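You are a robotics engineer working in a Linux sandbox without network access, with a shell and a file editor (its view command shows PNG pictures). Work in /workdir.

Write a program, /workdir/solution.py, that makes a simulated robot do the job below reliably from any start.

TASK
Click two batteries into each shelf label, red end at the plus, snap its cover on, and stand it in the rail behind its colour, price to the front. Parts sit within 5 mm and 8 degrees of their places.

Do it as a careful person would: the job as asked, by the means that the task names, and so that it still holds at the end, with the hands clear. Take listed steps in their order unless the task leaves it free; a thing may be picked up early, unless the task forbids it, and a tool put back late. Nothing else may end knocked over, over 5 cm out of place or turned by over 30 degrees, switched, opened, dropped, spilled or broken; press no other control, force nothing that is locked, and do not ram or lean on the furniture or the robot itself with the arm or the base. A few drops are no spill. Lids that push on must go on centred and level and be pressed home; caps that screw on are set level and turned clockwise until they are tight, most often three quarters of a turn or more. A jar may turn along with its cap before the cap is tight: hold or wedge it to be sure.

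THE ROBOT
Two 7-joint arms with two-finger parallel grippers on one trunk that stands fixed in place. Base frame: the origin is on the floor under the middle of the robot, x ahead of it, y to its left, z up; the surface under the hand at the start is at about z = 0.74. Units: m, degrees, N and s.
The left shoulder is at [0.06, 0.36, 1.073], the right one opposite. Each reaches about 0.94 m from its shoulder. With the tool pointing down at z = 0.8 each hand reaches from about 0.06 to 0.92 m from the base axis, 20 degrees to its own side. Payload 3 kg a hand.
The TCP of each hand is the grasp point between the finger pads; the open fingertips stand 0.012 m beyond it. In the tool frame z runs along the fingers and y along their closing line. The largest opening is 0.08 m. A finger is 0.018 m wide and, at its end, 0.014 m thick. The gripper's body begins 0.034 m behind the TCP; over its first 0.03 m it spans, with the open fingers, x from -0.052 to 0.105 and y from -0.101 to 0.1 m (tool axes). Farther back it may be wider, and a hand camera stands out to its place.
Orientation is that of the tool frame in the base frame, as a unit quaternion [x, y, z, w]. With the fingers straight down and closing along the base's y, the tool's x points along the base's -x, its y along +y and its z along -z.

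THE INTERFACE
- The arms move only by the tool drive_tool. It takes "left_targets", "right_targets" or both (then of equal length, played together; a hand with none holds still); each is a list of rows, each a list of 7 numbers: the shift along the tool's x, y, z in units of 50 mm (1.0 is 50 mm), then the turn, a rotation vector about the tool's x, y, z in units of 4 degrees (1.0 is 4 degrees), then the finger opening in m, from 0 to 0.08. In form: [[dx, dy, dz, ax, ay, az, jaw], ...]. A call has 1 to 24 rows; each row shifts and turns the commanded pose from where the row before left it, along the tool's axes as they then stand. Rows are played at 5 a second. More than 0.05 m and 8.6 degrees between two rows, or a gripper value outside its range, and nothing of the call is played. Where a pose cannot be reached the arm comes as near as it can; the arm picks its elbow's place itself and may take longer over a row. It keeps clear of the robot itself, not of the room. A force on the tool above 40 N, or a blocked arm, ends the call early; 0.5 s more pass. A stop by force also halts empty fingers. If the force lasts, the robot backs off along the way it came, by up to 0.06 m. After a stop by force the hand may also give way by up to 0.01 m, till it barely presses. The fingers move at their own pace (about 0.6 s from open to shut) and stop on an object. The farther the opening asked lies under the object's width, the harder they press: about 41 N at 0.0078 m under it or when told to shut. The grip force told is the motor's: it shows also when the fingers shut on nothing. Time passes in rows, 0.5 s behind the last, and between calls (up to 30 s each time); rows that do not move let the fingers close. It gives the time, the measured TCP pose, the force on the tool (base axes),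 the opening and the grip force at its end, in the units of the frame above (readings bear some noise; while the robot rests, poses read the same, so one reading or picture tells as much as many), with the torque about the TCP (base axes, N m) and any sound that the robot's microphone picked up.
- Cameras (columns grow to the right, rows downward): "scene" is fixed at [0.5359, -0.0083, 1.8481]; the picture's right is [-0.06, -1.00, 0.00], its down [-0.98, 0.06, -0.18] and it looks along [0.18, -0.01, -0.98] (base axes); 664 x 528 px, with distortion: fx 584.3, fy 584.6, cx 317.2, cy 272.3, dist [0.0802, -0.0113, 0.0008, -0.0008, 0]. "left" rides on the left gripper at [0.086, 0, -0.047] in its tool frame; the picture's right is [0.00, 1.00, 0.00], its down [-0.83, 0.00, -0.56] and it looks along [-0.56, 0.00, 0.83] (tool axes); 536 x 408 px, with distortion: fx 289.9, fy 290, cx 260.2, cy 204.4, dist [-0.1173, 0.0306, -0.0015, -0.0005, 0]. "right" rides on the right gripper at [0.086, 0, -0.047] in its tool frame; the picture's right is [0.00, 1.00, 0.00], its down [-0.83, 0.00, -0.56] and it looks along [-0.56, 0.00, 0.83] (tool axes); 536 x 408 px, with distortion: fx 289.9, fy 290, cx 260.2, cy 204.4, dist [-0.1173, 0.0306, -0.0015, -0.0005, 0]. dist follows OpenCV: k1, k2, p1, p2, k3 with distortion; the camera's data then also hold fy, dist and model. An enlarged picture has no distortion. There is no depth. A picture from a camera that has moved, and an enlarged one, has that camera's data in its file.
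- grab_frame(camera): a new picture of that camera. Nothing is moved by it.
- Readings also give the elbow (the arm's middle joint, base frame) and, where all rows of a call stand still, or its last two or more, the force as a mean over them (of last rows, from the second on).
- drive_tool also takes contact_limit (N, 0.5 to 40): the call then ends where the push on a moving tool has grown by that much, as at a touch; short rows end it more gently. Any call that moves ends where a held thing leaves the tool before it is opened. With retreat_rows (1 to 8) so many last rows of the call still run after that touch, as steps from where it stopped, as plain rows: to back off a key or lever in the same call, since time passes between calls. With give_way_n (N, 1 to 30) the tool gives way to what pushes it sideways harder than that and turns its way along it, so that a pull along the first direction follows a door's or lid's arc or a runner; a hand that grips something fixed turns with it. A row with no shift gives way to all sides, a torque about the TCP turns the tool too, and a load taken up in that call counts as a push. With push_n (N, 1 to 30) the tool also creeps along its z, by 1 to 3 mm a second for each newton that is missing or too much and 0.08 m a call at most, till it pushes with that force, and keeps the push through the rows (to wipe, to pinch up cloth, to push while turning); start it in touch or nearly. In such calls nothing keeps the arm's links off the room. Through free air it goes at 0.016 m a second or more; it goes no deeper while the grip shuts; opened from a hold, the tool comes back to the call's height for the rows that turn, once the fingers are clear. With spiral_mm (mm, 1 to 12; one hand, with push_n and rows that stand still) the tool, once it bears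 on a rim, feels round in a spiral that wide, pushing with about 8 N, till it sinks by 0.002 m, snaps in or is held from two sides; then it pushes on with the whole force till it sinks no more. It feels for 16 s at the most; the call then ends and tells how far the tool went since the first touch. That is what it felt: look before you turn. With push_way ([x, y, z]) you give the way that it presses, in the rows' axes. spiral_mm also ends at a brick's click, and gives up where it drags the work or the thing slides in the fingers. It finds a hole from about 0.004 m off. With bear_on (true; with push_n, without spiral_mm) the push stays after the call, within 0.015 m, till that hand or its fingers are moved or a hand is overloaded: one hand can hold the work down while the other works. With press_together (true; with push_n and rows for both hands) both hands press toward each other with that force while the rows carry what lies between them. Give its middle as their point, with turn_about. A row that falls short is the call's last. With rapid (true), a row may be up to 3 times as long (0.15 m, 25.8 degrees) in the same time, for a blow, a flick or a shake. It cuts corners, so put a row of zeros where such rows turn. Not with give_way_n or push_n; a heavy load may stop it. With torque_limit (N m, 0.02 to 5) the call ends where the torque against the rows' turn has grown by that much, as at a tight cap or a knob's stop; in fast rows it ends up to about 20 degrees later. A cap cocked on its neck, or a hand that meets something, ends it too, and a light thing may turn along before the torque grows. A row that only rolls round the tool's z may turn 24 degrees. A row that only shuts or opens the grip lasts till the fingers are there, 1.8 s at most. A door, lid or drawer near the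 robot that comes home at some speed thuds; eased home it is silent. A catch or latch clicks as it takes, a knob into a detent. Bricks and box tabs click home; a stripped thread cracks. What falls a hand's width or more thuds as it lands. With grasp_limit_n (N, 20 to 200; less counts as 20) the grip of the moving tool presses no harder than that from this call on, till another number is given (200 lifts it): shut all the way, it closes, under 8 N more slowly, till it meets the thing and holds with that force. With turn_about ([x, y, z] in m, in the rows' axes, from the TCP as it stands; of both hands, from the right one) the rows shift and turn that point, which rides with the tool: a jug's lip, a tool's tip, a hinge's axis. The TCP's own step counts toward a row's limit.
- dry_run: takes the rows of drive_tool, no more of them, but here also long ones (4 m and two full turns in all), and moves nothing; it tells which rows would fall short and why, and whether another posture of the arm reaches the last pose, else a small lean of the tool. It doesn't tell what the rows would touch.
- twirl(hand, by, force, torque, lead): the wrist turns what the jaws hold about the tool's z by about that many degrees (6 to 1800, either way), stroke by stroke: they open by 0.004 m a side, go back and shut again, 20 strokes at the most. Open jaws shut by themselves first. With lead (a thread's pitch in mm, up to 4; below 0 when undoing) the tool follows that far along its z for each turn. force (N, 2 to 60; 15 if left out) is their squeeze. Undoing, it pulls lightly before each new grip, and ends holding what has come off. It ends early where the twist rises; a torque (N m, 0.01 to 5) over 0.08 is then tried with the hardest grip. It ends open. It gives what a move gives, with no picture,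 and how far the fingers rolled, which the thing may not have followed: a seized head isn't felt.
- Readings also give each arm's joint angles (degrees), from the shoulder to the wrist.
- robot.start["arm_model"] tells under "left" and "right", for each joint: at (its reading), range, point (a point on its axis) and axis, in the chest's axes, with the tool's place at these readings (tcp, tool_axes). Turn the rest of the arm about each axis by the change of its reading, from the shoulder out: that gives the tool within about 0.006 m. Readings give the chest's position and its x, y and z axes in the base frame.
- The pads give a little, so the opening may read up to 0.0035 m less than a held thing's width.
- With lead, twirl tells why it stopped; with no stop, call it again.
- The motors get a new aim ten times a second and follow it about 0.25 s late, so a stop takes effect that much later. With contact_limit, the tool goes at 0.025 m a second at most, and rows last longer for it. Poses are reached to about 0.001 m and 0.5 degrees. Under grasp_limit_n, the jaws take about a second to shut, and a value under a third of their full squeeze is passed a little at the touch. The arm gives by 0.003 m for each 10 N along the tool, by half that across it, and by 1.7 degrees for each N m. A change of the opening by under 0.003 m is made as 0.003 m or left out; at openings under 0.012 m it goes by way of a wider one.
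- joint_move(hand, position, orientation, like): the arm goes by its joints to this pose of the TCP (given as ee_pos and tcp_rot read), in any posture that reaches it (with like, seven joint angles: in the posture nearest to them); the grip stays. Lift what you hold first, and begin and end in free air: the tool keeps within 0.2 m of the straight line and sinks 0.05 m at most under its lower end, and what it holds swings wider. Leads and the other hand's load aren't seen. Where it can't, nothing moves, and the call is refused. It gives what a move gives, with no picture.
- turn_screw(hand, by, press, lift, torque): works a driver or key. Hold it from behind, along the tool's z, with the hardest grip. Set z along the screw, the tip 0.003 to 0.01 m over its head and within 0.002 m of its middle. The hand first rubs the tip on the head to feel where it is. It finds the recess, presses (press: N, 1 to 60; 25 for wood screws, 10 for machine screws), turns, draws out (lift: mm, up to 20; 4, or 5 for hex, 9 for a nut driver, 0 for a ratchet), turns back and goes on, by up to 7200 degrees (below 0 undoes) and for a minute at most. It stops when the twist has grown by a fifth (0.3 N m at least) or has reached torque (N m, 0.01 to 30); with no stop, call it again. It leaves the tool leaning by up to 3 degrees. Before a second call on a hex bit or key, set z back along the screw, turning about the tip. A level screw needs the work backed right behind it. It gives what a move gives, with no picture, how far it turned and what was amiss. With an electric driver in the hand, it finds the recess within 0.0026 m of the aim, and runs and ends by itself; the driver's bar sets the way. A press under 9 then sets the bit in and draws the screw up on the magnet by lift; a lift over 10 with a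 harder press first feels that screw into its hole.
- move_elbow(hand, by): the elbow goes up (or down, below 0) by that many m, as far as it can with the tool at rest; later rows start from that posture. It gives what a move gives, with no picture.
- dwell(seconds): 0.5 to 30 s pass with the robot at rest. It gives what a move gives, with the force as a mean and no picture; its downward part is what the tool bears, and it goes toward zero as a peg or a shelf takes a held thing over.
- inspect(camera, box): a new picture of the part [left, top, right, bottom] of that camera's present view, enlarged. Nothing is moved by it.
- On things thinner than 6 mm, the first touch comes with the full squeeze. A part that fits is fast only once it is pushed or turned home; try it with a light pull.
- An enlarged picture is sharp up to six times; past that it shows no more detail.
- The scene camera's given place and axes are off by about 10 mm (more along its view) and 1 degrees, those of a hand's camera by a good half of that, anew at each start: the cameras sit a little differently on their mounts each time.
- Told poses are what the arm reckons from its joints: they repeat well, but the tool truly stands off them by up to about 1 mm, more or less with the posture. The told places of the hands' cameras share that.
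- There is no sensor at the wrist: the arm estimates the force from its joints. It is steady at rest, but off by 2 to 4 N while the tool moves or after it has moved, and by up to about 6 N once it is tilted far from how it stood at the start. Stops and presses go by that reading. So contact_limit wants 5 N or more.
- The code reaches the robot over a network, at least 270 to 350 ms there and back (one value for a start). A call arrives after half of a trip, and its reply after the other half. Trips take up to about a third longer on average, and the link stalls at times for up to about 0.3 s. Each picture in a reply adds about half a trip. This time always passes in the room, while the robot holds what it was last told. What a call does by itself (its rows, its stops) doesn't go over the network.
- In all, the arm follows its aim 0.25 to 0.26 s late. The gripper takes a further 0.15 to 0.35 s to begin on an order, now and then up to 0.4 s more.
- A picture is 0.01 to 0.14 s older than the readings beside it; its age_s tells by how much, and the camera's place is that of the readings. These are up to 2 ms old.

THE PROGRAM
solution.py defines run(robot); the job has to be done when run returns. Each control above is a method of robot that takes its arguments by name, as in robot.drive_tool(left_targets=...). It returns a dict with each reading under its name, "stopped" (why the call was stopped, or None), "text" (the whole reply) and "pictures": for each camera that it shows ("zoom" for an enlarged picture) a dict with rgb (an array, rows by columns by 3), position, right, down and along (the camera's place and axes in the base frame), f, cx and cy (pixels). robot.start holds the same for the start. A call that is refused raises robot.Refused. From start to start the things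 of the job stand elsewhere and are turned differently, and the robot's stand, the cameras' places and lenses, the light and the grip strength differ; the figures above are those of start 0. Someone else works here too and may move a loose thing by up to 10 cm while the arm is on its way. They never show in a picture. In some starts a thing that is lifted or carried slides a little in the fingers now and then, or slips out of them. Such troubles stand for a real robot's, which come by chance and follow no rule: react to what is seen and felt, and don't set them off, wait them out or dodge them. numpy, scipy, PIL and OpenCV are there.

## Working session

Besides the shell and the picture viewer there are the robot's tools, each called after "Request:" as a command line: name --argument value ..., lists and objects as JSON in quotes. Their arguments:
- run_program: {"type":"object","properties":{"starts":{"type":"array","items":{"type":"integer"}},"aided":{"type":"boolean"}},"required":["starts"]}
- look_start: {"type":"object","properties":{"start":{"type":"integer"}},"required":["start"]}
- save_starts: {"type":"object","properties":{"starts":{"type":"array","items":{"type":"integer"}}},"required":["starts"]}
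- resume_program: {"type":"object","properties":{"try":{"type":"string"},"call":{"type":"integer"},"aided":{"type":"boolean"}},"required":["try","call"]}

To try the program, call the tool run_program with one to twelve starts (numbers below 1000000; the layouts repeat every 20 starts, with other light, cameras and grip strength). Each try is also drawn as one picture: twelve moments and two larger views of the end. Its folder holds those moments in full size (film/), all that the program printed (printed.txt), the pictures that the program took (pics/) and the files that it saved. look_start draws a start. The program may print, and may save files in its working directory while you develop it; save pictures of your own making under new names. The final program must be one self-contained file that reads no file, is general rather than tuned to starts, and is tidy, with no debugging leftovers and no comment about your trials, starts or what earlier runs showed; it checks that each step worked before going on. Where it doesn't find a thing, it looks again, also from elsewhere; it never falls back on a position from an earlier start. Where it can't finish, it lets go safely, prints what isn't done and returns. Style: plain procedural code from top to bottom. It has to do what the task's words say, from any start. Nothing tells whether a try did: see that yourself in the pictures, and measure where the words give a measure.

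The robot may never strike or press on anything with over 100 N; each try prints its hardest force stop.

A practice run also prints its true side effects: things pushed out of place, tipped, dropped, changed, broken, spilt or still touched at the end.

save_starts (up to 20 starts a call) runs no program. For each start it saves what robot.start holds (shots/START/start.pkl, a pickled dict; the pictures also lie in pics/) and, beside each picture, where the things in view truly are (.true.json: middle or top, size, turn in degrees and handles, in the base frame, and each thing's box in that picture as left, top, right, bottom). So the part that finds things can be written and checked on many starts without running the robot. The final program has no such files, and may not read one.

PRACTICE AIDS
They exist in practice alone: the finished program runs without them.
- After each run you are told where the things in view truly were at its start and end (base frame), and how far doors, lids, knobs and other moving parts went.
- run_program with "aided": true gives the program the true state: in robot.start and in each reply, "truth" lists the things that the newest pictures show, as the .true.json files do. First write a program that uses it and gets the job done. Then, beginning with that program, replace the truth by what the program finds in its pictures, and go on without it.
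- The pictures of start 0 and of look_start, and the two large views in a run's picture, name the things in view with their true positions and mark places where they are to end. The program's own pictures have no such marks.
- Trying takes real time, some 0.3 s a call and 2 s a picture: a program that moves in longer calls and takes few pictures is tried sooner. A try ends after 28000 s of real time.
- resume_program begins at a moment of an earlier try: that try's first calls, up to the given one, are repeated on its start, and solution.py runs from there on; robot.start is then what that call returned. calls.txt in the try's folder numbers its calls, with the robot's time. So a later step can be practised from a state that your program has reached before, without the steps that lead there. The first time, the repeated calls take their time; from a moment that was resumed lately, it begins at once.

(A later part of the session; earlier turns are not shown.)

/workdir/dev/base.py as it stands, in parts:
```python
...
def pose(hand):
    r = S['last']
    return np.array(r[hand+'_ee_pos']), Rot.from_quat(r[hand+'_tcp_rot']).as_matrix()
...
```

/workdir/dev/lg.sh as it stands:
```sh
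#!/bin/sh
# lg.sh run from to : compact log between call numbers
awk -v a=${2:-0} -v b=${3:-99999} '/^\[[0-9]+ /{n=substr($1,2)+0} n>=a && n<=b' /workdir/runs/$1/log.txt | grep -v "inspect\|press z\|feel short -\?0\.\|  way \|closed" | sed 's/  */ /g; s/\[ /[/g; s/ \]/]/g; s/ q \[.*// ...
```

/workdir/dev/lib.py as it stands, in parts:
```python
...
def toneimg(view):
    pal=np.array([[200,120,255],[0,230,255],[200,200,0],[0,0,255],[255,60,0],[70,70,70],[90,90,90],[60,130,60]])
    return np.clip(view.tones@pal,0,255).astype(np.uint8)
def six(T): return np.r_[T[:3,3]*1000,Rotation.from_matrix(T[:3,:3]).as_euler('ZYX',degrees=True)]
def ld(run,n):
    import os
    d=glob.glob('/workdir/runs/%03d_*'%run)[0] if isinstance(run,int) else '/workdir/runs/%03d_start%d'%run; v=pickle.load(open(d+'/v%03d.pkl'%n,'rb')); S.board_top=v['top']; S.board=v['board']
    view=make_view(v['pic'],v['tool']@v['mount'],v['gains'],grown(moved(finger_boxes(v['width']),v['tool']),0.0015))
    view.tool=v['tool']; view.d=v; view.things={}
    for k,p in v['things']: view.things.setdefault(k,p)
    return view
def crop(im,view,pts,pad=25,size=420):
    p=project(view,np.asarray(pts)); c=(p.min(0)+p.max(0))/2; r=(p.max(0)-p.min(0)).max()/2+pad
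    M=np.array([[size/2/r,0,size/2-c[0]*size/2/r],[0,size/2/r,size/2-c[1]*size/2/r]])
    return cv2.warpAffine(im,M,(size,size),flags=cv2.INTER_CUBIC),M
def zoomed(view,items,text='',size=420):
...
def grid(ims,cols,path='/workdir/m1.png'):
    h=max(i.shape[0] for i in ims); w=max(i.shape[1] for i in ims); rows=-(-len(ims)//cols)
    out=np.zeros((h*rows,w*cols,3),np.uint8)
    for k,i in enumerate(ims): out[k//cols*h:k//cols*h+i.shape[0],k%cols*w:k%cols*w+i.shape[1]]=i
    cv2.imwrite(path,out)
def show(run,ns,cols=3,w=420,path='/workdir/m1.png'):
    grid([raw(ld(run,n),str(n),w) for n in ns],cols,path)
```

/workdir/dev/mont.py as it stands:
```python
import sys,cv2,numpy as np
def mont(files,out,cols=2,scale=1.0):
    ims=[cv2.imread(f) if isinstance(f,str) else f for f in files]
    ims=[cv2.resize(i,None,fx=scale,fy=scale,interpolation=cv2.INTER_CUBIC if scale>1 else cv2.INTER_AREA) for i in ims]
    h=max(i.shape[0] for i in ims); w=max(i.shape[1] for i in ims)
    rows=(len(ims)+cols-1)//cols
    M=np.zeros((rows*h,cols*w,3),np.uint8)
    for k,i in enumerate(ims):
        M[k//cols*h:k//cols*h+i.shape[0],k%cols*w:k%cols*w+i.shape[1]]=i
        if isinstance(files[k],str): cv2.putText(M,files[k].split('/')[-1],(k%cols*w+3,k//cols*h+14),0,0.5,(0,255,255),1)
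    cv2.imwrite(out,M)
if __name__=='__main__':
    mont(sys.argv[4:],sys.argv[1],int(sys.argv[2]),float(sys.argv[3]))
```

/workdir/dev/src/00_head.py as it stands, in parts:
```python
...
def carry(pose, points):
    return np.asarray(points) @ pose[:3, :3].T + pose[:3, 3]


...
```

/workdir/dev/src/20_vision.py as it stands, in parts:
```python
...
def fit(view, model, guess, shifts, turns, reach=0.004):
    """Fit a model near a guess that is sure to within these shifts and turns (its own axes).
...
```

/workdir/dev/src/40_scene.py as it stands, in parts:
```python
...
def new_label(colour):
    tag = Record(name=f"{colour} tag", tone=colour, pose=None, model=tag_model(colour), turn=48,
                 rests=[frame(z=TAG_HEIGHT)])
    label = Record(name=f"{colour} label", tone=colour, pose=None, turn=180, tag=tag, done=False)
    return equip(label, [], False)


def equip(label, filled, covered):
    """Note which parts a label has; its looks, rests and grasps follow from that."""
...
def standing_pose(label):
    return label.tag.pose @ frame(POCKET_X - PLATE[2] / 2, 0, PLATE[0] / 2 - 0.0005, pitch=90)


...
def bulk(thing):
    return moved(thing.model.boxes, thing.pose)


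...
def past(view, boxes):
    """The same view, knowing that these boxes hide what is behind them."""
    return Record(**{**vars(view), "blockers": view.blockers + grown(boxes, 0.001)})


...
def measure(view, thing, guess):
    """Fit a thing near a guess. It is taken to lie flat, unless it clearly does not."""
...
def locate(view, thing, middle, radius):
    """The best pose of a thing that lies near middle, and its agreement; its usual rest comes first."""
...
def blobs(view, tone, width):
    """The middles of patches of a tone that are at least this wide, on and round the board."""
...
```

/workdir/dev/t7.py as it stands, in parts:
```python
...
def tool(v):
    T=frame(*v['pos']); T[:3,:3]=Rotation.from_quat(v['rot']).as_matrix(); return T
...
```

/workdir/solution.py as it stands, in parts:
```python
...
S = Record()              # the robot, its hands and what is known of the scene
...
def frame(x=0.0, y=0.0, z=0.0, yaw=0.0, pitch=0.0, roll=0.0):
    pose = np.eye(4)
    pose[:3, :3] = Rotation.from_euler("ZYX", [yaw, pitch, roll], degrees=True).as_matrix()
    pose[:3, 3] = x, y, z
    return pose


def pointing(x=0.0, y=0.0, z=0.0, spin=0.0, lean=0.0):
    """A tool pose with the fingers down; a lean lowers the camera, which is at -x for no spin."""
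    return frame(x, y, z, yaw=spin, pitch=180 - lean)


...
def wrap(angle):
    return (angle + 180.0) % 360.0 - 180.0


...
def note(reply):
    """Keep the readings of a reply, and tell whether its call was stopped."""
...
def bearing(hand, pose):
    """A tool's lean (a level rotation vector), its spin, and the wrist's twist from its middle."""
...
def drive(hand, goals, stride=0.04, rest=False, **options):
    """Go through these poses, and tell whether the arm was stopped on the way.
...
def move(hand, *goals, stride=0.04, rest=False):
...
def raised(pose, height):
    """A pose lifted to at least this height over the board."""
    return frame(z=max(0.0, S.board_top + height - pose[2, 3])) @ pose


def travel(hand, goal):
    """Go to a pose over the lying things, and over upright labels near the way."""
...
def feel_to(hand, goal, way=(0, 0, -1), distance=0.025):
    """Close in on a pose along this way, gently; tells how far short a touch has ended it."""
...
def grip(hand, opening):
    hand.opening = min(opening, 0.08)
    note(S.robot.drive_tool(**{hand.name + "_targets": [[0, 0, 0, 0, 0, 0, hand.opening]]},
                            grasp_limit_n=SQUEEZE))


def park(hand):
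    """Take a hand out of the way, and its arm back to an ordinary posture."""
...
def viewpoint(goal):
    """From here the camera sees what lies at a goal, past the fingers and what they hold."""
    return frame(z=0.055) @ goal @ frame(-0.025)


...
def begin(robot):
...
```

View /workdir/m1.png

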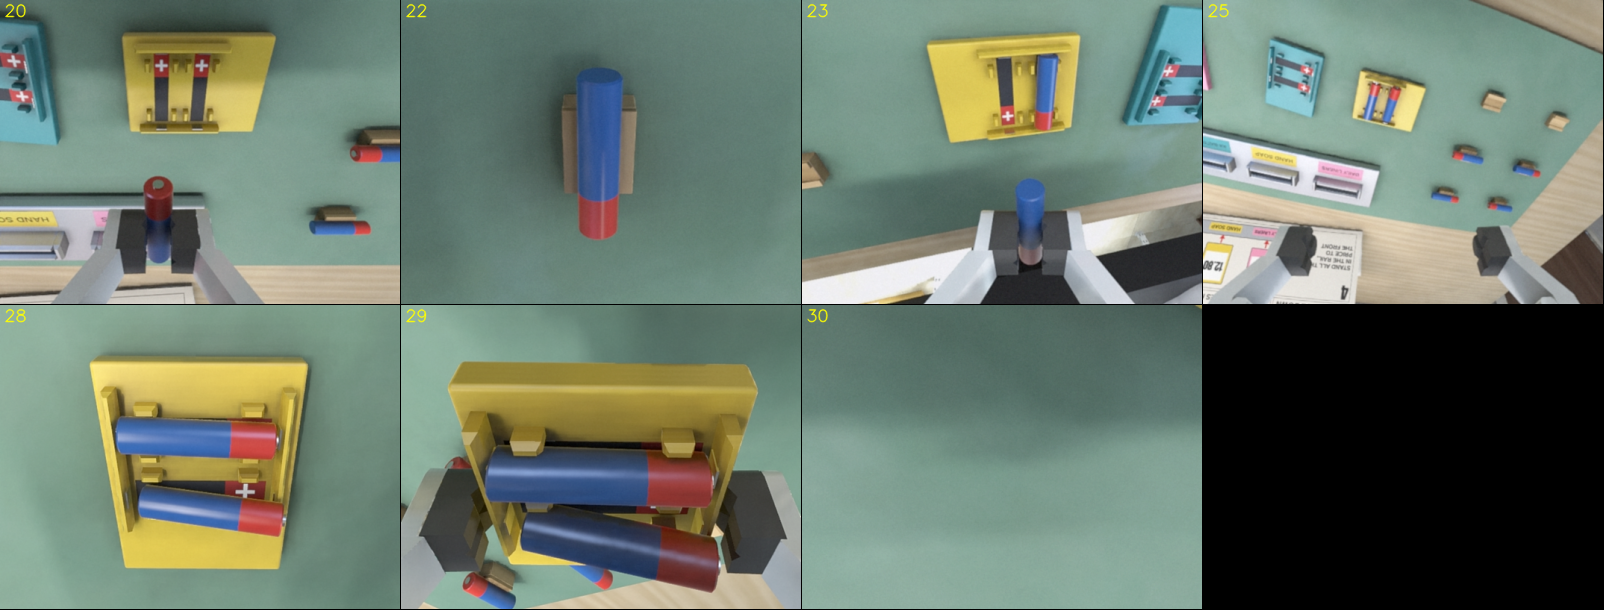

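```bash
cd /workdir; grep -n "SETBACK\|thud" runs/021_start26/log.txt | cut -c1-120 | head; dev/lg.sh 021_start26 290 385 | grep -v "joint_move\|tag \[\|cover \[\|^ [a-z]* label" | cut -c1-175 | head -90
```

```text
56:[47 128s] !! SETBACK the battery has slipped out of the left hand [0.94, 0.92]
58:[48 133s]   * drive_tool ['left_targets'] None ['heard: thud']
281:[304 620s] !! SETBACK the battery has slipped out of the left hand [0.97, 0.97]
303:[320 660s] !! SETBACK the fingers met something on the way to the battery [0.94, 0.94]
325:[337 700s] !! SETBACK the fingers met something on the way to the battery [0.94, 0.94]
361:[371 769s] !! SETBACK a part is not in sight [0.97, 0.97]
378:[383 794s] !! SETBACK a part is not in sight [0.5, 0.5, 0.85, 0.85, 0.5, 0.5]
394:[393 821s] !! SETBACK a part is not in sight [0.48, 0.48, 0.84, 0.86, 0.48, 0.48]
410:[403 848s] !! SETBACK a part is not in sight [0.52, 0.55, 0.86, 0.84, 0.62, 0.55]
427:[414 875s] !! SETBACK a part is not in sight [0.5, 0.5, 0.82, 0.82, 0.5, 0.5]
[293 594s] == add_battery pink label
[297 606s] look 54 left
[297 606s] sight battery [712.2 209.2 761. -90.1 0. 0.] err [-0.8 -0.8 -0.] trueyaw -90.0 tilt 11 [0.97, 0.97]
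[304 620s] * drive_tool ['left_targets'] stopped in row 18 (left hand): the held thing left the tool; the commanded pose is now the measured one ['stopped in row 18 (left
[304 620s] !! SETBACK the battery has slipped out of the left hand [0.97, 0.97]
[304 620s] == recover 
[305 625s] == survey 
[307 628s] look 55 left
[309 631s] look 56 left
[312 637s] look 57 right
[314 640s] look 58 right
[314 640s] scene board [[465.0, 800.0], [-575.0, 275.0]] 
 battery [573.9 -108.2 753. -162.2] 
[314 640s] == add_battery pink label
[316 653s] look 59 right
[316 653s] sight battery [576. -107.5 753. -162.5 -0. -0.] err [1. 0.5 0.] trueyaw -162.0 tilt 9 [0.94, 0.94]
[320 660s] * drive_tool ['right_targets'] stopped in row 3 (right hand): the force on the tool changed by as much as was asked; the commanded pose now lies on the row's l
[320 660s] feel short 5.4 off [-0.6 0.5 -5.4 0.1 0.2 -0.] F -1.7
[320 660s] !! SETBACK the fingers met something on the way to the battery [0.94, 0.94]
[320 660s] == recover 
[322 665s] == survey 
[324 667s] look 60 left
[326 670s] look 61 left
[329 677s] look 62 right
[331 680s] look 63 right
[331 680s] scene board [[465.0, 800.0], [-575.0, 275.0]] 
 battery [574.6 -107.6 753. -162.5] 
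[331 680s] == add_battery pink label
[333 693s] look 64 right
[333 693s] sight battery [576.1 -107.8 753. -162.3 -0. -0.] err [1.1 0.2 0.] trueyaw -162.0 tilt 9 [0.94, 0.94]
[337 700s] * drive_tool ['right_targets'] stopped in row 3 (right hand): the force on the tool changed by as much as was asked; the commanded pose now lies on the row's l
[337 700s] feel short 5.0 off [0. 0.7 -5. 0.1 -0.2 0.5] F -2.0
[337 700s] !! SETBACK the fingers met something on the way to the battery [0.94, 0.94]
[337 700s] == recover 
[339 705s] == survey 
[341 708s] look 65 left
[343 711s] look 66 left
[346 717s] look 67 right
[348 720s] look 68 right
[348 720s] scene board [[465.0, 800.0], [-575.0, 275.0]] 
 battery [575.2 -108.7 753. -161.1] 
[348 720s] == add_battery pink label
[351 736s] look 69 right
[351 736s] sight battery [575.5 -107.6 753. -162.3 -0. -0.] err [0.5 0.4 0.] trueyaw -162.0 tilt 9 [0.94, 0.92]
[360 751s] look 70 right
[360 751s] load battery change [0.5 -0.1 1.5 -0. 17. 0.] [542.4 -188. 819.1 179.5 16.9 0.2] err [3.4 0. -3.9] trueyaw 179.0 tilt 13 [0.55, 0.38, 0.44, 0.61] w 0.0095
[360 751s] sight pink label [564.8 -169.4 747.8 89.3 -0. -0.] err [-0.2 -0.4 0.3] trueyaw 179.0 tilt 0 [0.98, 0.97]
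[368 766s] * drive_tool ['right_targets'] None ['heard: snap']
[371 769s] look 71 right
[371 769s] sight pink label [566.9 -171.6 747.8 91.4 -0. -0.] err [-0.1 0.4 0.3] trueyaw -179.0 tilt 0 [0.97, 0.97]
[371 769s] == add_battery pink label
[371 769s] !! SETBACK a part is not in sight [0.97, 0.97]
[371 769s] == recover 
[374 778s] == survey 
[376 781s] look 72 left
[378 784s] look 73 left
[381 791s] look 74 right
[383 794s] look 75 right
[383 794s] scene board [[465.0, 800.0], [-575.0, 275.0]] 
[383 794s] == add_battery pink label
[383 794s] !! SETBACK a part is not in sight [0.5, 0.5, 0.85, 0.85, 0.5, 0.5]
[383 794s] == recover 
[384 805s] == survey 
```

```bash
cd /workdir; dev/lg.sh 021_start26 39 62 | grep -v "joint_move\|tag \[" | cut -c1-200; grep "way " runs/021_start26/log.txt | head -2; sed -n 40,50p runs/021_start26/calls.txt | cut -c1-300; cd dev; python3 - <<'E'
exec(open('lib.py').read())
show((21,26),[17,18,19,56,59,64,69,70],4,400)
E
```

```text
[40 116s] look 17 left
[40 116s] sight battery [552.2 108.4 761. 89.7 -0. -0.] err [-0.8 -1.6 -0.] trueyaw 90.0 tilt 11 [0.94, 0.92]
[47 128s] * drive_tool ['left_targets'] stopped in row 8 (left hand): the held thing left the tool; the commanded pose is now the measured one ['stopped in row 8 (left ha
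[47 128s] !! SETBACK the battery has slipped out of the left hand [0.94, 0.92]
[47 128s] == recover 
[48 133s] * drive_tool ['left_targets'] None ['heard: thud']
[48 133s] == survey 
[50 135s] look 18 left
[52 138s] look 19 left
[55 145s] look 20 right
[57 148s] look 21 right
[57 148s] scene board [[465.0, 800.0], [-575.0, 275.0]] 
 pink label [573.2 -234. 747.8 -23.2] 
 yellow label [594.7 -10.1 747.8 -24.8] 
 teal label [585.2 -150.6 747.8 -0.9] 
 battery [633.6 208.1 761. 90.2] 
 battery [553.4 209.7 761. -90.] 
 battery [637.9 106.4 753. -90.] 
 battery [721.2 104.5 753. 88.9] 
 battery [714.5 208.9 761. -90.5] 
 cover [556.8 -420.3 747.8 -23.6] 
 cover [637.7 -547.1 747.8 29.2] 
 cover [729.1 -433.1 747.8 -81.5]
[57 148s] == add_battery yellow label
[60 169s] look 22 left
[60 169s] sight battery [632.6 208.2 761. 89.8 -0. -0.] err [-0.4 -1.8 -0.] trueyaw 90.0 tilt 11 [0.94, 0.94]
[46 126s]   way left margin 1.00 grasp [  0.   -0.    9.6  -0.    0.  180. ] seat [577.9  -1.7 766.8  64.9   0.   -0. ]
[66 178s]   way left margin 1.00 grasp [  0.   -0.    9.6  -0.    0.  180. ] seat [577.9  -2.3 766.8  65.2   0.   -0. ]
40 116.7 s inspect
41 118.3 s drive_tool
42 119.9 s drive_tool
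43 121.4 s drive_tool
44 122.5 s drive_tool
45 124.5 s drive_tool
46 126.0 s drive_tool
47 128.3 s drive_tool
48 132.6 s drive_tool
49 135.0 s drive_tool
50 135.4 s grab_frame
```

View /workdir/m1.png

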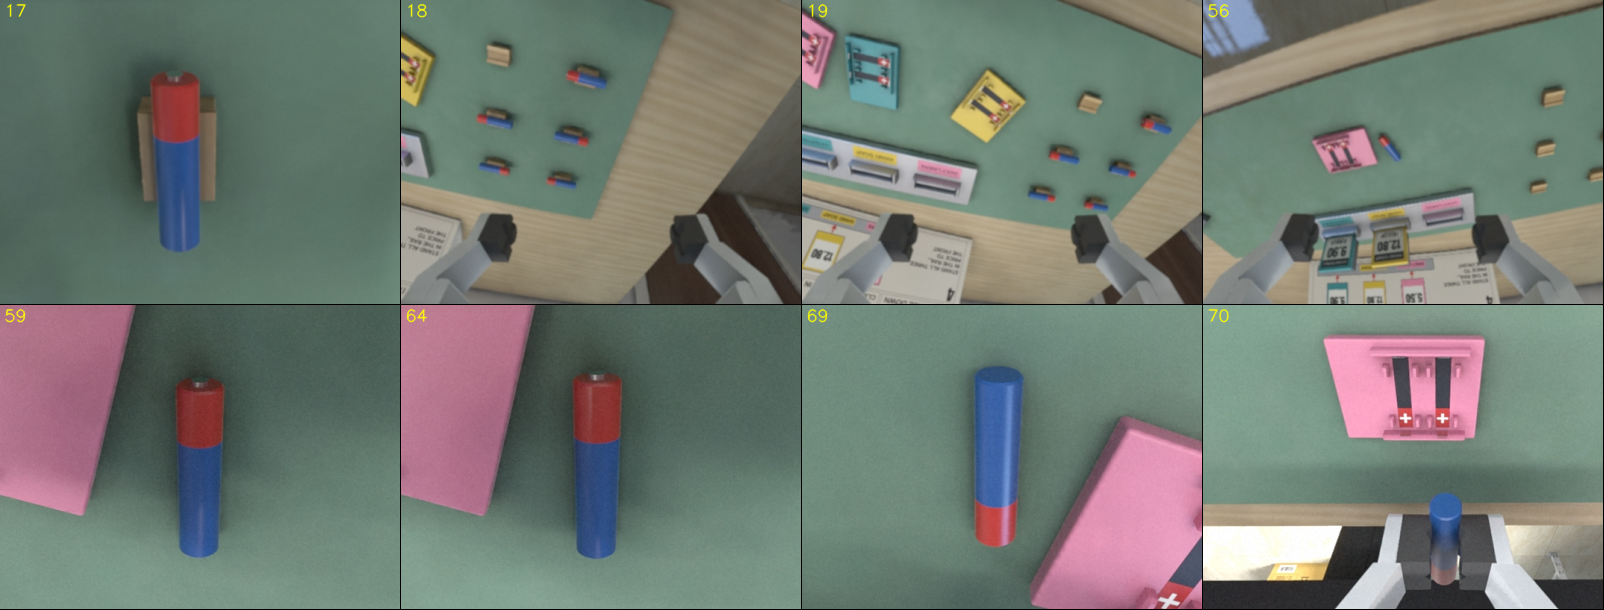

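```bash
cd /workdir; sed -n 288,296p runs/021_start26/log.txt | cut -c1-150; grep "way " runs/021_start26/log.txt | tail -2; grep "pink label" runs/021_start26/log.txt | sed -n 3,14p | cut -c1-150; cd dev; cat > t23.py <<'E'
exec(open('lib.py').read())
v=ld((21,26),59); print([(t['name'],t['centre'],t['yaw']) for t in v.d['truth']]); print(six(v.tool)); print([(k,six(p)) for k,p in v.d['things'] if 'pink l' in k or k=='battery'])
E
python3 t23.py
cp /workdir/solution.py /workdir/dev/sol_021.py
cat > /workdir/dev/exp_slip.py <<'E'
def run(robot):
    begin(robot)
    S.board_top=0.7478
    h=S.left; h.opening=0.0
    print(h.pose[:3,3], bearing(h,h.pose)[1])
    goal=viewpoint(frame(0.5779,-0.0017,0.7668,64.9)@pointing(0,0,0.0096,180))
    goal=viewpoint(frame(0.5779,-0.0017,0.7668,64.9)@frame(0,0,0.0096,0,0,180))
    print(drive(h,[raised(h.pose,0.067),raised(goal,0.067),goal],0.025,True), h.pose[:3,3], bearing(h,h.pose)[1])
    for k in range(8):
        r=robot.grab_frame(camera='scene')
        print(r.get('time'),[np.round(t['centre'],3).tolist() for t in r.get('truth',[]) if t['name']=='battery' and t['centre'][1]<0.2 and t['centre'][0]<0.62], len([t for t in r.get('truth',[]) if t['name']=='battery']))
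E
cat src/*.py exp_slip.py > ../solution.py
```

```text
[314 640s] scene board [[465.0, 800.0], [-575.0, 275.0]] 
      pink label [ 566.3 -172.5  747.8   89.1] 
      yellow label [ 720.6 -150.4  797.8    0.5] 
      teal label [ 721.3 -245.4  797.8    0.5] 
      pink tag [697.8 -55.6 760.3   0.5] 
      yellow tag [ 698.6 -150.6  760.3    0.5] 
      teal tag [ 699.3 -245.6  760.3    0.5] 
      battery [ 573.9 -108.2  753.  -162.2] 
      cover [ 636.6 -547.   747.8   29.3]
[337 700s] !! SETBACK the fingers met something on the way to the battery [0.94, 0.94]
[358 749s]   way right margin 0.58 grasp [ -8.    0.    9.6 180.    0.  180. ] seat [ 564.  -188.4  766.8  179.2   -0.     0. ]
[277 567s] == lay_out pink label
[279 571s]   sight pink label [ 573.3 -233.9  747.8  -23.5    0.     0. ] err [0.3 0.1 0.3] trueyaw 67.0 tilt 0 [0.98, 0.99]
[284 579s]   closed right pink label 0.058
[287 585s]   load pink label change [ 0.6  0.   0.  -0.1  0.3  0.2] [ 565.2 -145.9  802.8   89.8    0.5   -0.2] err [0.2 0.2 0.3] trueyaw 180.0 tilt 1
[293 594s] == add_battery pink label
      pink label [ 566.3 -172.5  747.8   89.1] 
[314 640s] == add_battery pink label
      pink label [ 564.7 -168.4  747.8   89.4] 
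[331 680s] == add_battery pink label
      pink label [ 564.2 -169.9  747.8   89.2] 
[348 720s] == add_battery pink label
[360 751s]   sight pink label [ 564.8 -169.4  747.8   89.3   -0.    -0. ] err [-0.2 -0.4  0.3] trueyaw 179.0 tilt 0 [0.98, 0.97]
[('shelf label', [0.565, -0.17, 0.755], 180.0), ('shelf label', [0.733, -0.151, 0.798], 90.0), ('shelf label', [0.733, -0.244, 0.798], 90.0), ('battery', [0.575, -0.108, 0.753], -162.0), ('battery', [0.739, -0.15, 0.795], 90.0), ('battery cover', [0.741, -0.244, 0.805], -90.0), ('battery', [0.74, -0.15, 0.816], 90.0), ('battery', [0.739, -0.244, 0.795], 90.0), ('battery cover', [0.639, -0.547, 0.755], -61.0), ('battery', [0.74, -0.244, 0.816], 90.0), ('battery', [0.108, 0.172, 0.005], 139.0), ('battery cover', [0.741, -0.15, 0.806], -90.0), ('green kit board', [0.633, -0.15, 0.749], -90.0), ('label rail', [0.728, -0.15, 0.761], -90.0), ('shelf label leaflet', [0.965, -0.187, 0.873], -95.0)]
[ 598.6   -99.9   817.4  -162.51   -0.1   179.87]
[('pink label', array([ 566.32, -172.45,  747.75,   89.1 ,   -0.  ,    0.  ])), ('battery', array([ 573.87, -108.17,  753.  , -162.24,   -0.  ,    0.  ]))]
```

Request:
resume_program --try "021_start26" --call 46 --aided true

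```text
start 26: the program crashed; ended at 126 s after 0 calls; force stops 0; side effects: el cell5 is still touched; picture: runs/022_start26/film.png
truly, at the start (base frame, m): shelf label middle [0.573, -0.234, 0.755], turned 67.0 degrees; shelf label middle [0.594, -0.009, 0.755], turned 65.0 degrees; shelf label middle [0.586, -0.15, 0.755], turned 90.0 degrees; battery middle [0.713, 0.21, 0.761], turned -90.0 degrees; battery middle [0.713, 0.11, 0.761], turned 90.0 degrees; battery cover middle [0.73, -0.434, 0.755], turned 8.0 degrees; battery middle [0.633, 0.21, 0.761], turned 90.0 degrees; battery middle [0.633, 0.11, 0.761], turned -90.0 degrees; battery cover middle [0.639, -0.547, 0.755], turned -61.0 degrees; battery middle [0.553, 0.21, 0.761], turned -90.0 degrees; battery middle [0.553, 0.11, 0.761], turned 90.0 degrees; battery cover middle [0.557, -0.42, 0.755], turned -114.0 degrees; label rail middle [0.728, -0.15, 0.761], turned -90.0 degrees; green kit board middle [0.633, -0.15, 0.749], turned -90.0 degrees; shelf label leaflet middle [0.965, -0.187, 0.873], turned -95.0 degrees
truly, at the end (base frame, m): shelf label middle [0.573, -0.234, 0.755], turned 67.0 degrees; shelf label middle [0.594, -0.009, 0.755], turned 65.0 degrees; shelf label middle [0.586, -0.15, 0.755], turned 90.0 degrees; battery middle [0.713, 0.21, 0.761], turned -90.0 degrees; battery middle [0.713, 0.11, 0.761], turned 90.0 degrees; battery cover middle [0.73, -0.434, 0.755], turned 8.0 degrees; battery middle [0.633, 0.21, 0.761], turned 90.0 degrees; battery middle [0.633, 0.11, 0.761], turned -90.0 degrees; battery cover middle [0.639, -0.547, 0.755], turned -61.0 degrees; battery middle [0.553, 0.21, 0.761], turned -90.0 degrees; battery middle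 [0.553, 0.11, 0.781], turned 90.0 degrees; battery cover middle [0.557, -0.42, 0.755], turned -114.0 degrees; green kit board middle [0.633, -0.15, 0.749], turned -90.0 degrees; label rail middle [0.728, -0.15, 0.761], turned -90.0 degrees
Traceback (most recent call last):
  File "solution.py", line 1365, in run
    begin(robot)
    ~~~~~^^^^^^^
  File "solution.py", line 1332, in begin
    hand.first_joints, hand.whole = hand.joints, plain_view(robot.start["pictures"][hand.name])
                                                            ~~~~~~~~~~~~~~~~~~~~~~~^^^^^^^^^^^
KeyError: 'left'
```

```bash
cd /workdir/dev; cat > exp_head.py <<'E'
def begin2(robot):
    pics = {n: robot.grab_frame(camera=n)["pictures"][n] for n in ("left", "right")}
    class P:
        start = dict(robot.start, pictures=pics); Refused = robot.Refused
        def __getattr__(s, k): return getattr(robot, k)
    begin(P())
E
sed -i 's/    begin(robot)/    begin2(robot)/' exp_slip.py; cat src/*.py exp_head.py exp_slip.py > ../solution.py
```

```text
(no output)
```

Request:
resume_program --try "021_start26" --call 46 --aided true

```text
start 26: the program ran to its end; ended at 135 s after 11 calls; force stops 0; side effects: el cell5 is still touched; picture: runs/023_start26/film.png
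truly, at the start (base frame, m): shelf label middle [0.573, -0.234, 0.755], turned 67.0 degrees; shelf label middle [0.594, -0.009, 0.755], turned 65.0 degrees; shelf label middle [0.586, -0.15, 0.755], turned 90.0 degrees; battery middle [0.713, 0.21, 0.761], turned -90.0 degrees; battery middle [0.713, 0.11, 0.761], turned 90.0 degrees; battery cover middle [0.73, -0.434, 0.755], turned 8.0 degrees; battery middle [0.633, 0.21, 0.761], turned 90.0 degrees; battery middle [0.633, 0.11, 0.761], turned -90.0 degrees; battery cover middle [0.639, -0.547, 0.755], turned -61.0 degrees; battery middle [0.553, 0.21, 0.761], turned -90.0 degrees; battery middle [0.553, 0.11, 0.761], turned 90.0 degrees; battery cover middle [0.557, -0.42, 0.755], turned -114.0 degrees; label rail middle [0.728, -0.15, 0.761], turned -90.0 degrees; green kit board middle [0.633, -0.15, 0.749], turned -90.0 degrees; shelf label leaflet middle [0.965, -0.187, 0.873], turned -95.0 degrees
truly, at the end (base frame, m): shelf label middle [0.573, -0.234, 0.755], turned 67.0 degrees; shelf label middle [0.594, -0.009, 0.755], turned 65.0 degrees; shelf label middle [0.586, -0.15, 0.755], turned 90.0 degrees; battery middle [0.713, 0.21, 0.761], turned -90.0 degrees; battery middle [0.713, 0.11, 0.761], turned 90.0 degrees; battery cover middle [0.73, -0.434, 0.755], turned 8.0 degrees; battery middle [0.633, 0.21, 0.761], turned 90.0 degrees; battery middle [0.633, 0.11, 0.761], turned -90.0 degrees; battery cover middle [0.639, -0.547, 0.755], turned -61.0 degrees; battery middle [0.553, 0.21, 0.761], turned -90.0 degrees; battery middle [0.569, -0.022, 0.823], turned 65.0 degrees; battery cover middle [0.557, -0.42, 0.755], turned -114.0 degrees; green kit board middle [0.633, -0.15, 0.749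], turned -90.0 degrees; label rail middle [0.728, -0.15, 0.761], turned -90.0 degrees; shelf label leaflet middle [0.965, -0.187, 0.873], turned -95.0 degrees
[0.5518 0.1084 0.7899] -90.16208130496292
False [ 0.5673 -0.0238  0.8322] -115.16310010071388
None [[0.569, -0.022, 0.823]] 6
None [[0.569, -0.022, 0.823]] 6
None [[0.569, -0.022, 0.823]] 6
None [[0.569, -0.022, 0.823]] 6
None [[0.569, -0.022, 0.823]] 6
None [[0.569, -0.022, 0.823]] 6
None [[0.569, -0.022, 0.823]] 6
None [[0.569, -0.022, 0.823]] 6
```

```bash
cd /workdir/dev; cat > exp_slip.py <<'E'
def where(robot, near):
    for cam in ('left', 'scene'):
        r = robot.grab_frame(camera=cam)
        b = [t for t in r['truth'] if t['name'] == 'battery' and t['centre'][2] < 0.7595 or t['name'] == 'battery' and t['centre'][0] < 0.54]
        if b: return b[0]
def run(robot):
    begin2(robot)
    S.board_top=0.7478; S.board=np.array([[0.463,0.803],[-0.58,0.28]])
    h=S.left; h.opening=0.0; park(S.right)
    for height, stride, spin, pitch in ((0.057,0.025,0,0),(0.03,0.025,0,0),(0.03,0.012,0,0),(0.057,0.012,0,0),(0.057,0.0,0,0),(0.057,0.025,-90,0),(0.03,0.012,-90,0),(0.057,0.0,0,15),(0.057,0.012,-45,10),(0.03,0.012,-45,10)):
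        a=pointing(0.51,0.16,S.board_top+height+0.0096,spin,pitch)
        h.opening=0.0
        move(h,raised(h.pose,0.067),raised(a,0.067),a,stride=0.03,rest=True)
        d=(inv(a)[:3,:3]@[0,-stride,0]/0.05).tolist()
        rows=[d+[0,0,0,0.0]]*2+[d+[0,0,0,0.03]]*3
        note(robot.drive_tool(left_targets=rows)); y=h.pose[1,3]
        h.opening=0.03
        move(h,pointing(0.42,0.1,0.95)); robot.dwell(seconds=4)
        b=where(robot,None)
        print(height,stride,spin,pitch,'hand end y %.3f'%y,b and (b['centre'],b['yaw']),flush=True)
        if b is None or b['centre'][2]<0.74: return
        g=pointing(*b['centre'][:2],b['centre'][2]+0.0098,wrap(2*(b['yaw']+45))/2-45); h.opening=0.022
        travel(h,frame(z=0.03)@g); feel_to(h,g); grip(h,0.0); move(h,frame(z=0.02)@h.pose,stride=0.008)
        print('   w',h.width)
E
cat src/*.py exp_head.py exp_slip.py > ../solution.py
```

```text
(no output)
```

Request:
resume_program --try "021_start26" --call 46 --aided true

```text
start 26: the program crashed; ended at 300 s after 88 calls; force stops 0; side effects: none; picture: runs/024_start26/film.png
truly, at the start (base frame, m): shelf label middle [0.573, -0.234, 0.755], turned 67.0 degrees; shelf label middle [0.594, -0.009, 0.755], turned 65.0 degrees; shelf label middle [0.586, -0.15, 0.755], turned 90.0 degrees; battery middle [0.713, 0.21, 0.761], turned -90.0 degrees; battery middle [0.713, 0.11, 0.761], turned 90.0 degrees; battery cover middle [0.73, -0.434, 0.755], turned 8.0 degrees; battery middle [0.633, 0.21, 0.761], turned 90.0 degrees; battery middle [0.633, 0.11, 0.761], turned -90.0 degrees; battery cover middle [0.639, -0.547, 0.755], turned -61.0 degrees; battery middle [0.553, 0.21, 0.761], turned -90.0 degrees; battery middle [0.553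, 0.11, 0.761], turned 90.0 degrees; battery cover middle [0.557, -0.42, 0.755], turned -114.0 degrees; label rail middle [0.728, -0.15, 0.761], turned -90.0 degrees; green kit board middle [0.633, -0.15, 0.749], turned -90.0 degrees; shelf label leaflet middle [0.965, -0.187, 0.873], turned -95.0 degrees
truly, at the end (base frame, m): shelf label middle [0.573, -0.234, 0.755], turned 67.0 degrees; shelf label middle [0.594, -0.009, 0.755], turned 65.0 degrees; shelf label middle [0.586, -0.15, 0.755], turned 90.0 degrees; battery middle [0.713, 0.21, 0.761], turned -90.0 degrees; battery middle [0.713, 0.11, 0.761], turned 90.0 degrees; battery cover middle [0.73, -0.434, 0.755], turned 8.0 degrees; battery middle [0.633, 0.21, 0.761], turned 90.0 degrees; battery middle [0.633, 0.11, 0.761], turned -90.0 degrees; battery cover middle [0.639, -0.547, 0.755], turned -61.0 degrees; battery middle [0.553, 0.21, 0.761], turned -90.0 degrees; battery middle [0.513, 0.138, 0.753], turned 117.0 degrees; battery cover middle [0.557, -0.42, 0.755], turned -114.0 degrees; green kit board middle [0.633, -0.15, 0.749], turned -90.0 degrees; label rail middle [0.728, -0.15, 0.761], turned -90.0 degrees
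0.057 0.025 0 0 hand end y 0.035 ([0.51, 0.071, 0.753], -180.0)
   w 0.0093
0.03 0.025 0 0 hand end y 0.035 ([0.509, 0.065, 0.753], -180.0)
   w 0.0093
0.03 0.012 0 0 hand end y 0.100 ([0.51, 0.123, 0.753], -180.0)
   w 0.0092
0.057 0.012 0 0 hand end y 0.100 ([0.511, 0.12, 0.753], -180.0)
   w 0.0093
0.057 0.0 0 0 hand end y 0.160 ([0.51, 0.161, 0.753], 180.0)
   w 0.0093
0.057 0.025 -90 0 hand end y 0.035 ([0.511, 0.092, 0.753], 90.0)
   w 0.0093
0.03 0.012 -90 0 hand end y 0.100 ([0.51, 0.128, 0.753], 90.0)
   w 0.01
Traceback (most recent call last):
  File "solution.py", line 1382, in run
    move(h,raised(h.pose,0.067),raised(a,0.067),a,stride=0.03,rest=True)
    ~~~~^^^^^^^^^^^^^^^^^^^^^^^^^^^^^^^^^^^^^^^^^^^^^^^^^^^^^^^^^^^^^^^^
  File "solution.py", line 567, in move
    raise Setback(f"the {hand.name} arm was stopped on its way")
<run_path>.Setback: the left arm was stopped on its way
```

```bash
cd /workdir; for s in 20 21 27; do echo "--- $s"; grep -B4 "SETBACK.*\(not stand\|not in sight\)" runs/021_start$s/log.txt | grep "look\|SETBACK" | sed 's/ q \[.*//' | cut -c1-130;  grep -A4 "scene board" runs/021_start$s/log.txt | grep "scene\|label" | sed 's/  */ /g' | tr '\n' ' ' | sed 's/scene board \[\[[^]]*\], \[[^]]*\]\]/\n/g' | cut -c1-170 | tail -n +2 | head -5; done
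```

```text
--- 20
[279 539s] look 48 right
[279 539s] !! SETBACK a label is not in sight [1.0, 1.0, 0.82]
[290 563s] !! SETBACK a label is not in sight [0.67, 0.67, 0.93, 0.92, 0.67, 0.67]
[300 588s] !! SETBACK a label is not in sight [0.53, 0.55, 0.94, 0.94, 0.53, 0.55]
   yellow label [700.8 24.8 748.3 -10. ]   teal label [ 686.8 -101.8 748.3 -0.1]  [290 563s] 
   yellow label [ 822.6 -101.1 798.3 0. ]   teal label [ 822.7 -196.1 798.3 0. ]  [300 588s] 
   yellow label [ 821. -101. 798.3 -0.2]   teal label [ 820.8 -196. 798.3 -0.2]  [310 611s] 
   pink label [ 702.3 -203.3 748.3 63.8]   yellow label [824.6 -99.9 798.3 -0.1]   teal label [ 824.4 -194.9 798.3 -0.1]  
--- 21
[289 567s] look 56 right
[289 567s] !! SETBACK a label is not in sight [1.0, 1.0, 0.9]
[491 960s] look 90 right
[491 960s] !! SETBACK the pink label does not stand in the rail [0.91, 0.92, 0.64]
   yellow label [586.6 -39.5 747.9 0.1]   teal label [ 586.6 -148.8 747.9 -0.1]  [300 590s] 
   pink label [ 586.2 -262. 747.9 -0.5]   yellow label [ 723.8 -148.7 797.9 -0.2]   teal label [ 723.5 -243.7 797.9 -0.2]  [337 665s] 
   pink label [ 565.6 -169.9 747.9 90.2]   yellow label [ 724.2 -149.5 797.9 -0.1]   teal label [ 724. -244.5 797.9 -0.1]  [372 738s] 
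   pink label [565. -8.5 747.9 90.1]   yellow label [ 724.5 -149.4 797.9 0.1]   teal label [ 724.6 -244.4 797.9 0.1]  [502 983s] 
   yellow label [ 723.5 -148.9 797.9 0.3]   teal label [ 724. -243.9 797.9 0.3]  
--- 27
[724 1557s] look 145 right
[724 1557s] !! SETBACK the pink label does not stand in the rail [0.92, 0.92, 0.64]
[739 1590s] look 151 right
[739 1590s] !! SETBACK the pink label does not stand in the rail [0.93, 0.93, 0.64]
[753 1621s] look 157 right
[753 1621s] !! SETBACK the pink label does not stand in the rail [0.82, 0.83, 0.82, 0.51, 0.51, 0.64]
   pink label [ 536.3 -260.5 747.6 0.3]   yellow label [535.4 -39.8 747.6 0. ]   teal label [ 538.3 -127.4 747.6 -6.6]  [111 236s] 
   pink label [ 536.2 -260.6 747.6 0.2]   yellow label [537.9 -14.6 747.6 89.4]   teal label [ 538.1 -127.6 747.6 -6.3]  [140 305s] 
   pink label [ 535.7 -260.6 747.6 0.1]   yellow label [474.4 46.9 747.6 59.8]   teal label [ 537.7 -125.9 747.6 -6.9]  [153 351s] 
   pink label [ 535.6 -261.9 747.6 -1.4]   yellow label [474.2 46.9 747.6 59.7]   teal label [ 538.6 -126.9 747.6 -6.6]  [182 420s] 
   pink label [ 536.3 -260.9 747.6 0.1]   yellow label [474.3 47.2 747.6 60. ]   teal label [ 538.4 -127.2 747.6 -7.4]  [211 479s] 
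```

```bash
cd /workdir/dev; cat > t24.py <<'E'
exec(open('lib.py').read())
ims=[]
for run,n,ref in (((21,20),3,25),((21,20),51,51),((21,20),52,52),((21,21),3,30)):
    v=ld(run,n); r=ld(run,ref); 
    for k in range(ref,ref+30):
        r=ld(run,k)
        if r.d['hand']==v.d['hand']: break
    v.camera=v.tool@r.d['mount']; l=new_label('pink')
    t=[t for t in v.d['truth'] if t['name']=='shelf label' and t['centre'][2]<0.76]; t=min(t,key=lambda t:t['centre'][1])
    T=frame(*t['centre'][:2],S.board_top,t['yaw']-90)
    f=fit(v,l.model,T,(0.005,0.005,0),(0,0,5),0.002); print(run,n,'true',six(f[0]),f[1],[ (six(p)[:4],round(s,2)) for p,s in [locate(v,l,m,0.04) for m in blobs(v,'pink',0.008)] if p is not None])
    ims+=[zoomed(v,[(l.model,f[0])],size=380),crop(toneimg(v),v,carry(T,l.model.edges['point']),12,380)[0]]
for run,n in (((21,21),90),((21,27),145)):
    v=ld(run,n); l=equip(new_label('pink'),[0,1],True); l.tag.pose=v.things['pink tag']; l.tag.pose=measure(v,l.tag,l.tag.pose)[0]
    v2=past(v,bulk(l.tag)); f=fit(v2,l.model,standing_pose(l),(0.003,)*3,(2,4,2)); print(f[1])
    ims+=[zoomed(v2,[(l.model,f[0])],size=380),crop(toneimg(v),v,carry(f[0],l.model.edges['point']),12,380)[0]]
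grid(ims,4)
E
python3 t24.py
```

```text
(21, 20) 3 true [ 700.91 -202.07  748.35   63.55   -0.      0.  ] 0.35403726708074534 [(array([ 700.93, -202.12,  748.35,   63.61]), np.float64(0.4)), (array([ 700.92, -202.07,  748.35,   63.55]), np.float64(0.39)), (array([837.83,   1.11, 748.35,   4.76]), np.float64(0.51)), (array([ 700.93, -202.08,  748.35,   63.55]), np.float64(0.39))]
(21, 20) 51 true [ 699.92 -202.22  748.35   63.56    0.      0.  ] 0.38372093023255816 [(array([ 699.92, -202.22,  748.35,   63.56]), np.float64(0.38)), (array([836.37,  -1.45, 748.35,  -0.37]), np.float64(0.41)), (array([ 699.92, -202.22,  748.35,   63.56]), np.float64(0.38)), (array([ 699.92, -202.22,  748.35,   63.57]), np.float64(0.39))]
(21, 20) 52 true [ 698.02 -203.16  748.35   63.68    0.     -0.  ] 0.6701030927835051 []
(21, 21) 3 true [ 586.54 -259.6   747.93   -0.16    0.     -0.  ] 0.6391752577319587 [(array([ 586.56, -259.6 ,  747.93,   -0.14]), np.float64(0.64)), (array([ 586.56, -259.6 ,  747.93,   -0.14]), np.float64(0.64)), (array([739.94, -48.21, 747.93,   0.99]), np.float64(0.65)), (array([ 586.57, -259.6 ,  747.93,   -0.14]), np.float64(0.64))]
0.6375
0.6375
```

View /workdir/m1.png

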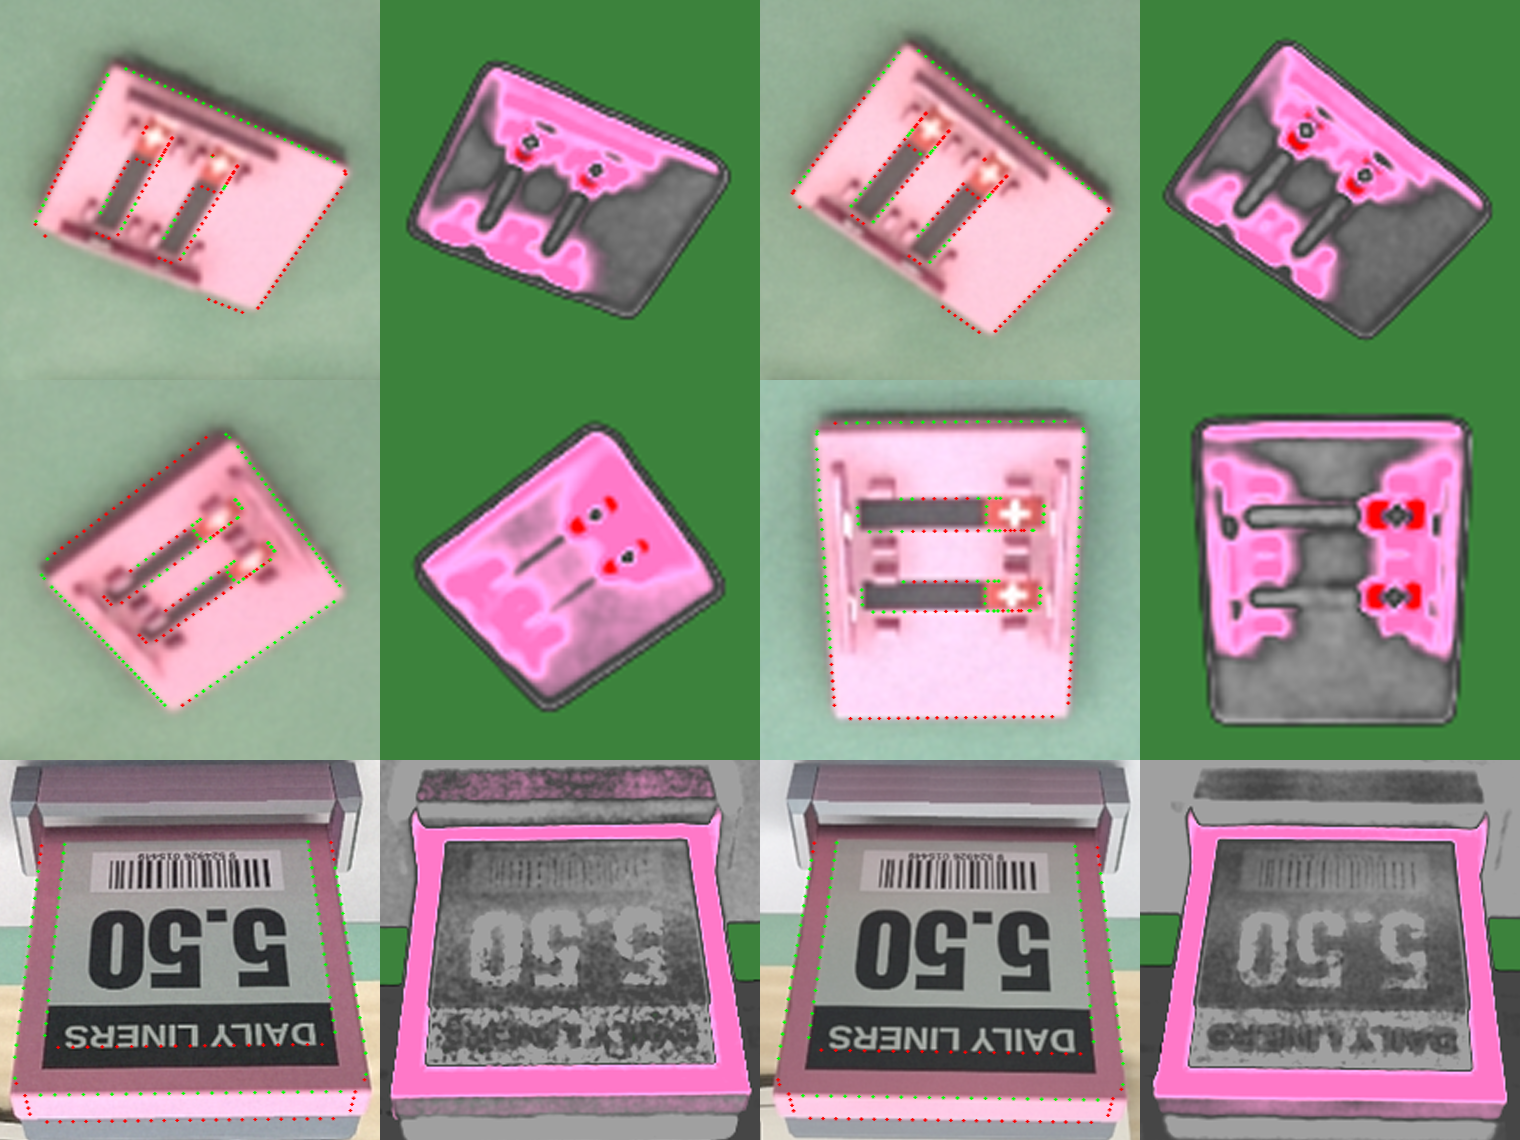

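Request:
save_starts --starts '[100,101,102,103,104,105,106,107,108,109,110,111,112,113,114,115,116,117,118,119]'

```text
shots/100: start.pkl, pics/000_scene.true.json, pics/000_right.true.json, pics/000_left.true.json
shots/101: start.pkl, pics/000_scene.true.json, pics/000_right.true.json, pics/000_left.true.json
shots/102: start.pkl, pics/000_scene.true.json, pics/000_right.true.json, pics/000_left.true.json
shots/103: start.pkl, pics/000_scene.true.json, pics/000_right.true.json, pics/000_left.true.json
shots/104: start.pkl, pics/000_scene.true.json, pics/000_right.true.json, pics/000_left.true.json
shots/105: start.pkl, pics/000_scene.true.json, pics/000_right.true.json, pics/000_left.true.json
shots/106: start.pkl, pics/000_scene.true.json, pics/000_right.true.json, pics/000_left.true.json
shots/107: start.pkl, pics/000_scene.true.json, pics/000_right.true.json, pics/000_left.true.json
shots/108: start.pkl, pics/000_scene.true.json, pics/000_right.true.json, pics/000_left.true.json
shots/109: start.pkl, pics/000_scene.true.json, pics/000_right.true.json, pics/000_left.true.json
shots/110: start.pkl, pics/000_scene.true.json, pics/000_right.true.json, pics/000_left.true.json
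shots/111: start.pkl, pics/000_scene.true.json, pics/000_right.true.json, pics/000_left.true.json
shots/112: start.pkl, pics/000_scene.true.json, pics/000_right.true.json, pics/000_left.true.json
shots/113: start.pkl, pics/000_scene.true.json, pics/000_right.true.json, pics/000_left.true.json
shots/114: start.pkl, pics/000_scene.true.json, pics/000_right.true.json, pics/000_left.true.json
shots/115: start.pkl, pics/000_scene.true.json, pics/000_right.true.json, pics/000_left.true.json
shots/116: start.pkl, pics/000_scene.true.json, pics/000_right.true.json, pics/000_left.true.json
shots/117: start.pkl, pics/000_scene.true.json, pics/000_right.true.json, pics/000_left.true.json
shots/118: start.pkl, pics/000_scene.true.json, pics/000_right.true.json, pics/000_left.true.json
shots/119: start.pkl, pics/000_scene.true.json, pics/000_right.true.json, pics/000_left.true.json
```

Request:
save_starts --starts '[120,121,122,123,124,125,126,127,128,129,130,131,132,133,134,135,136,137,138,139]'

```text
shots/120: start.pkl, pics/000_scene.true.json, pics/000_right.true.json, pics/000_left.true.json
shots/121: start.pkl, pics/000_scene.true.json, pics/000_right.true.json, pics/000_left.true.json
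shots/122: start.pkl, pics/000_scene.true.json, pics/000_right.true.json, pics/000_left.true.json
shots/123: start.pkl, pics/000_scene.true.json, pics/000_right.true.json, pics/000_left.true.json
shots/124: start.pkl, pics/000_scene.true.json, pics/000_right.true.json, pics/000_left.true.json
shots/125: start.pkl, pics/000_scene.true.json, pics/000_right.true.json, pics/000_left.true.json
shots/126: start.pkl, pics/000_scene.true.json, pics/000_right.true.json, pics/000_left.true.json
shots/127: start.pkl, pics/000_scene.true.json, pics/000_right.true.json, pics/000_left.true.json
shots/128: start.pkl, pics/000_scene.true.json, pics/000_right.true.json, pics/000_left.true.json
shots/129: start.pkl, pics/000_scene.true.json, pics/000_right.true.json, pics/000_left.true.json
shots/130: start.pkl, pics/000_scene.true.json, pics/000_right.true.json, pics/000_left.true.json
shots/131: start.pkl, pics/000_scene.true.json, pics/000_right.true.json, pics/000_left.true.json
shots/132: start.pkl, pics/000_scene.true.json, pics/000_right.true.json, pics/000_left.true.json
shots/133: start.pkl, pics/000_scene.true.json, pics/000_right.true.json, pics/000_left.true.json
shots/134: start.pkl, pics/000_scene.true.json, pics/000_right.true.json, pics/000_left.true.json
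shots/135: start.pkl, pics/000_scene.true.json, pics/000_right.true.json, pics/000_left.true.json
shots/136: start.pkl, pics/000_scene.true.json, pics/000_right.true.json, pics/000_left.true.json
shots/137: start.pkl, pics/000_scene.true.json, pics/000_right.true.json, pics/000_left.true.json
shots/138: start.pkl, pics/000_scene.true.json, pics/000_right.true.json, pics/000_left.true.json
shots/139: start.pkl, pics/000_scene.true.json, pics/000_right.true.json, pics/000_left.true.json
```

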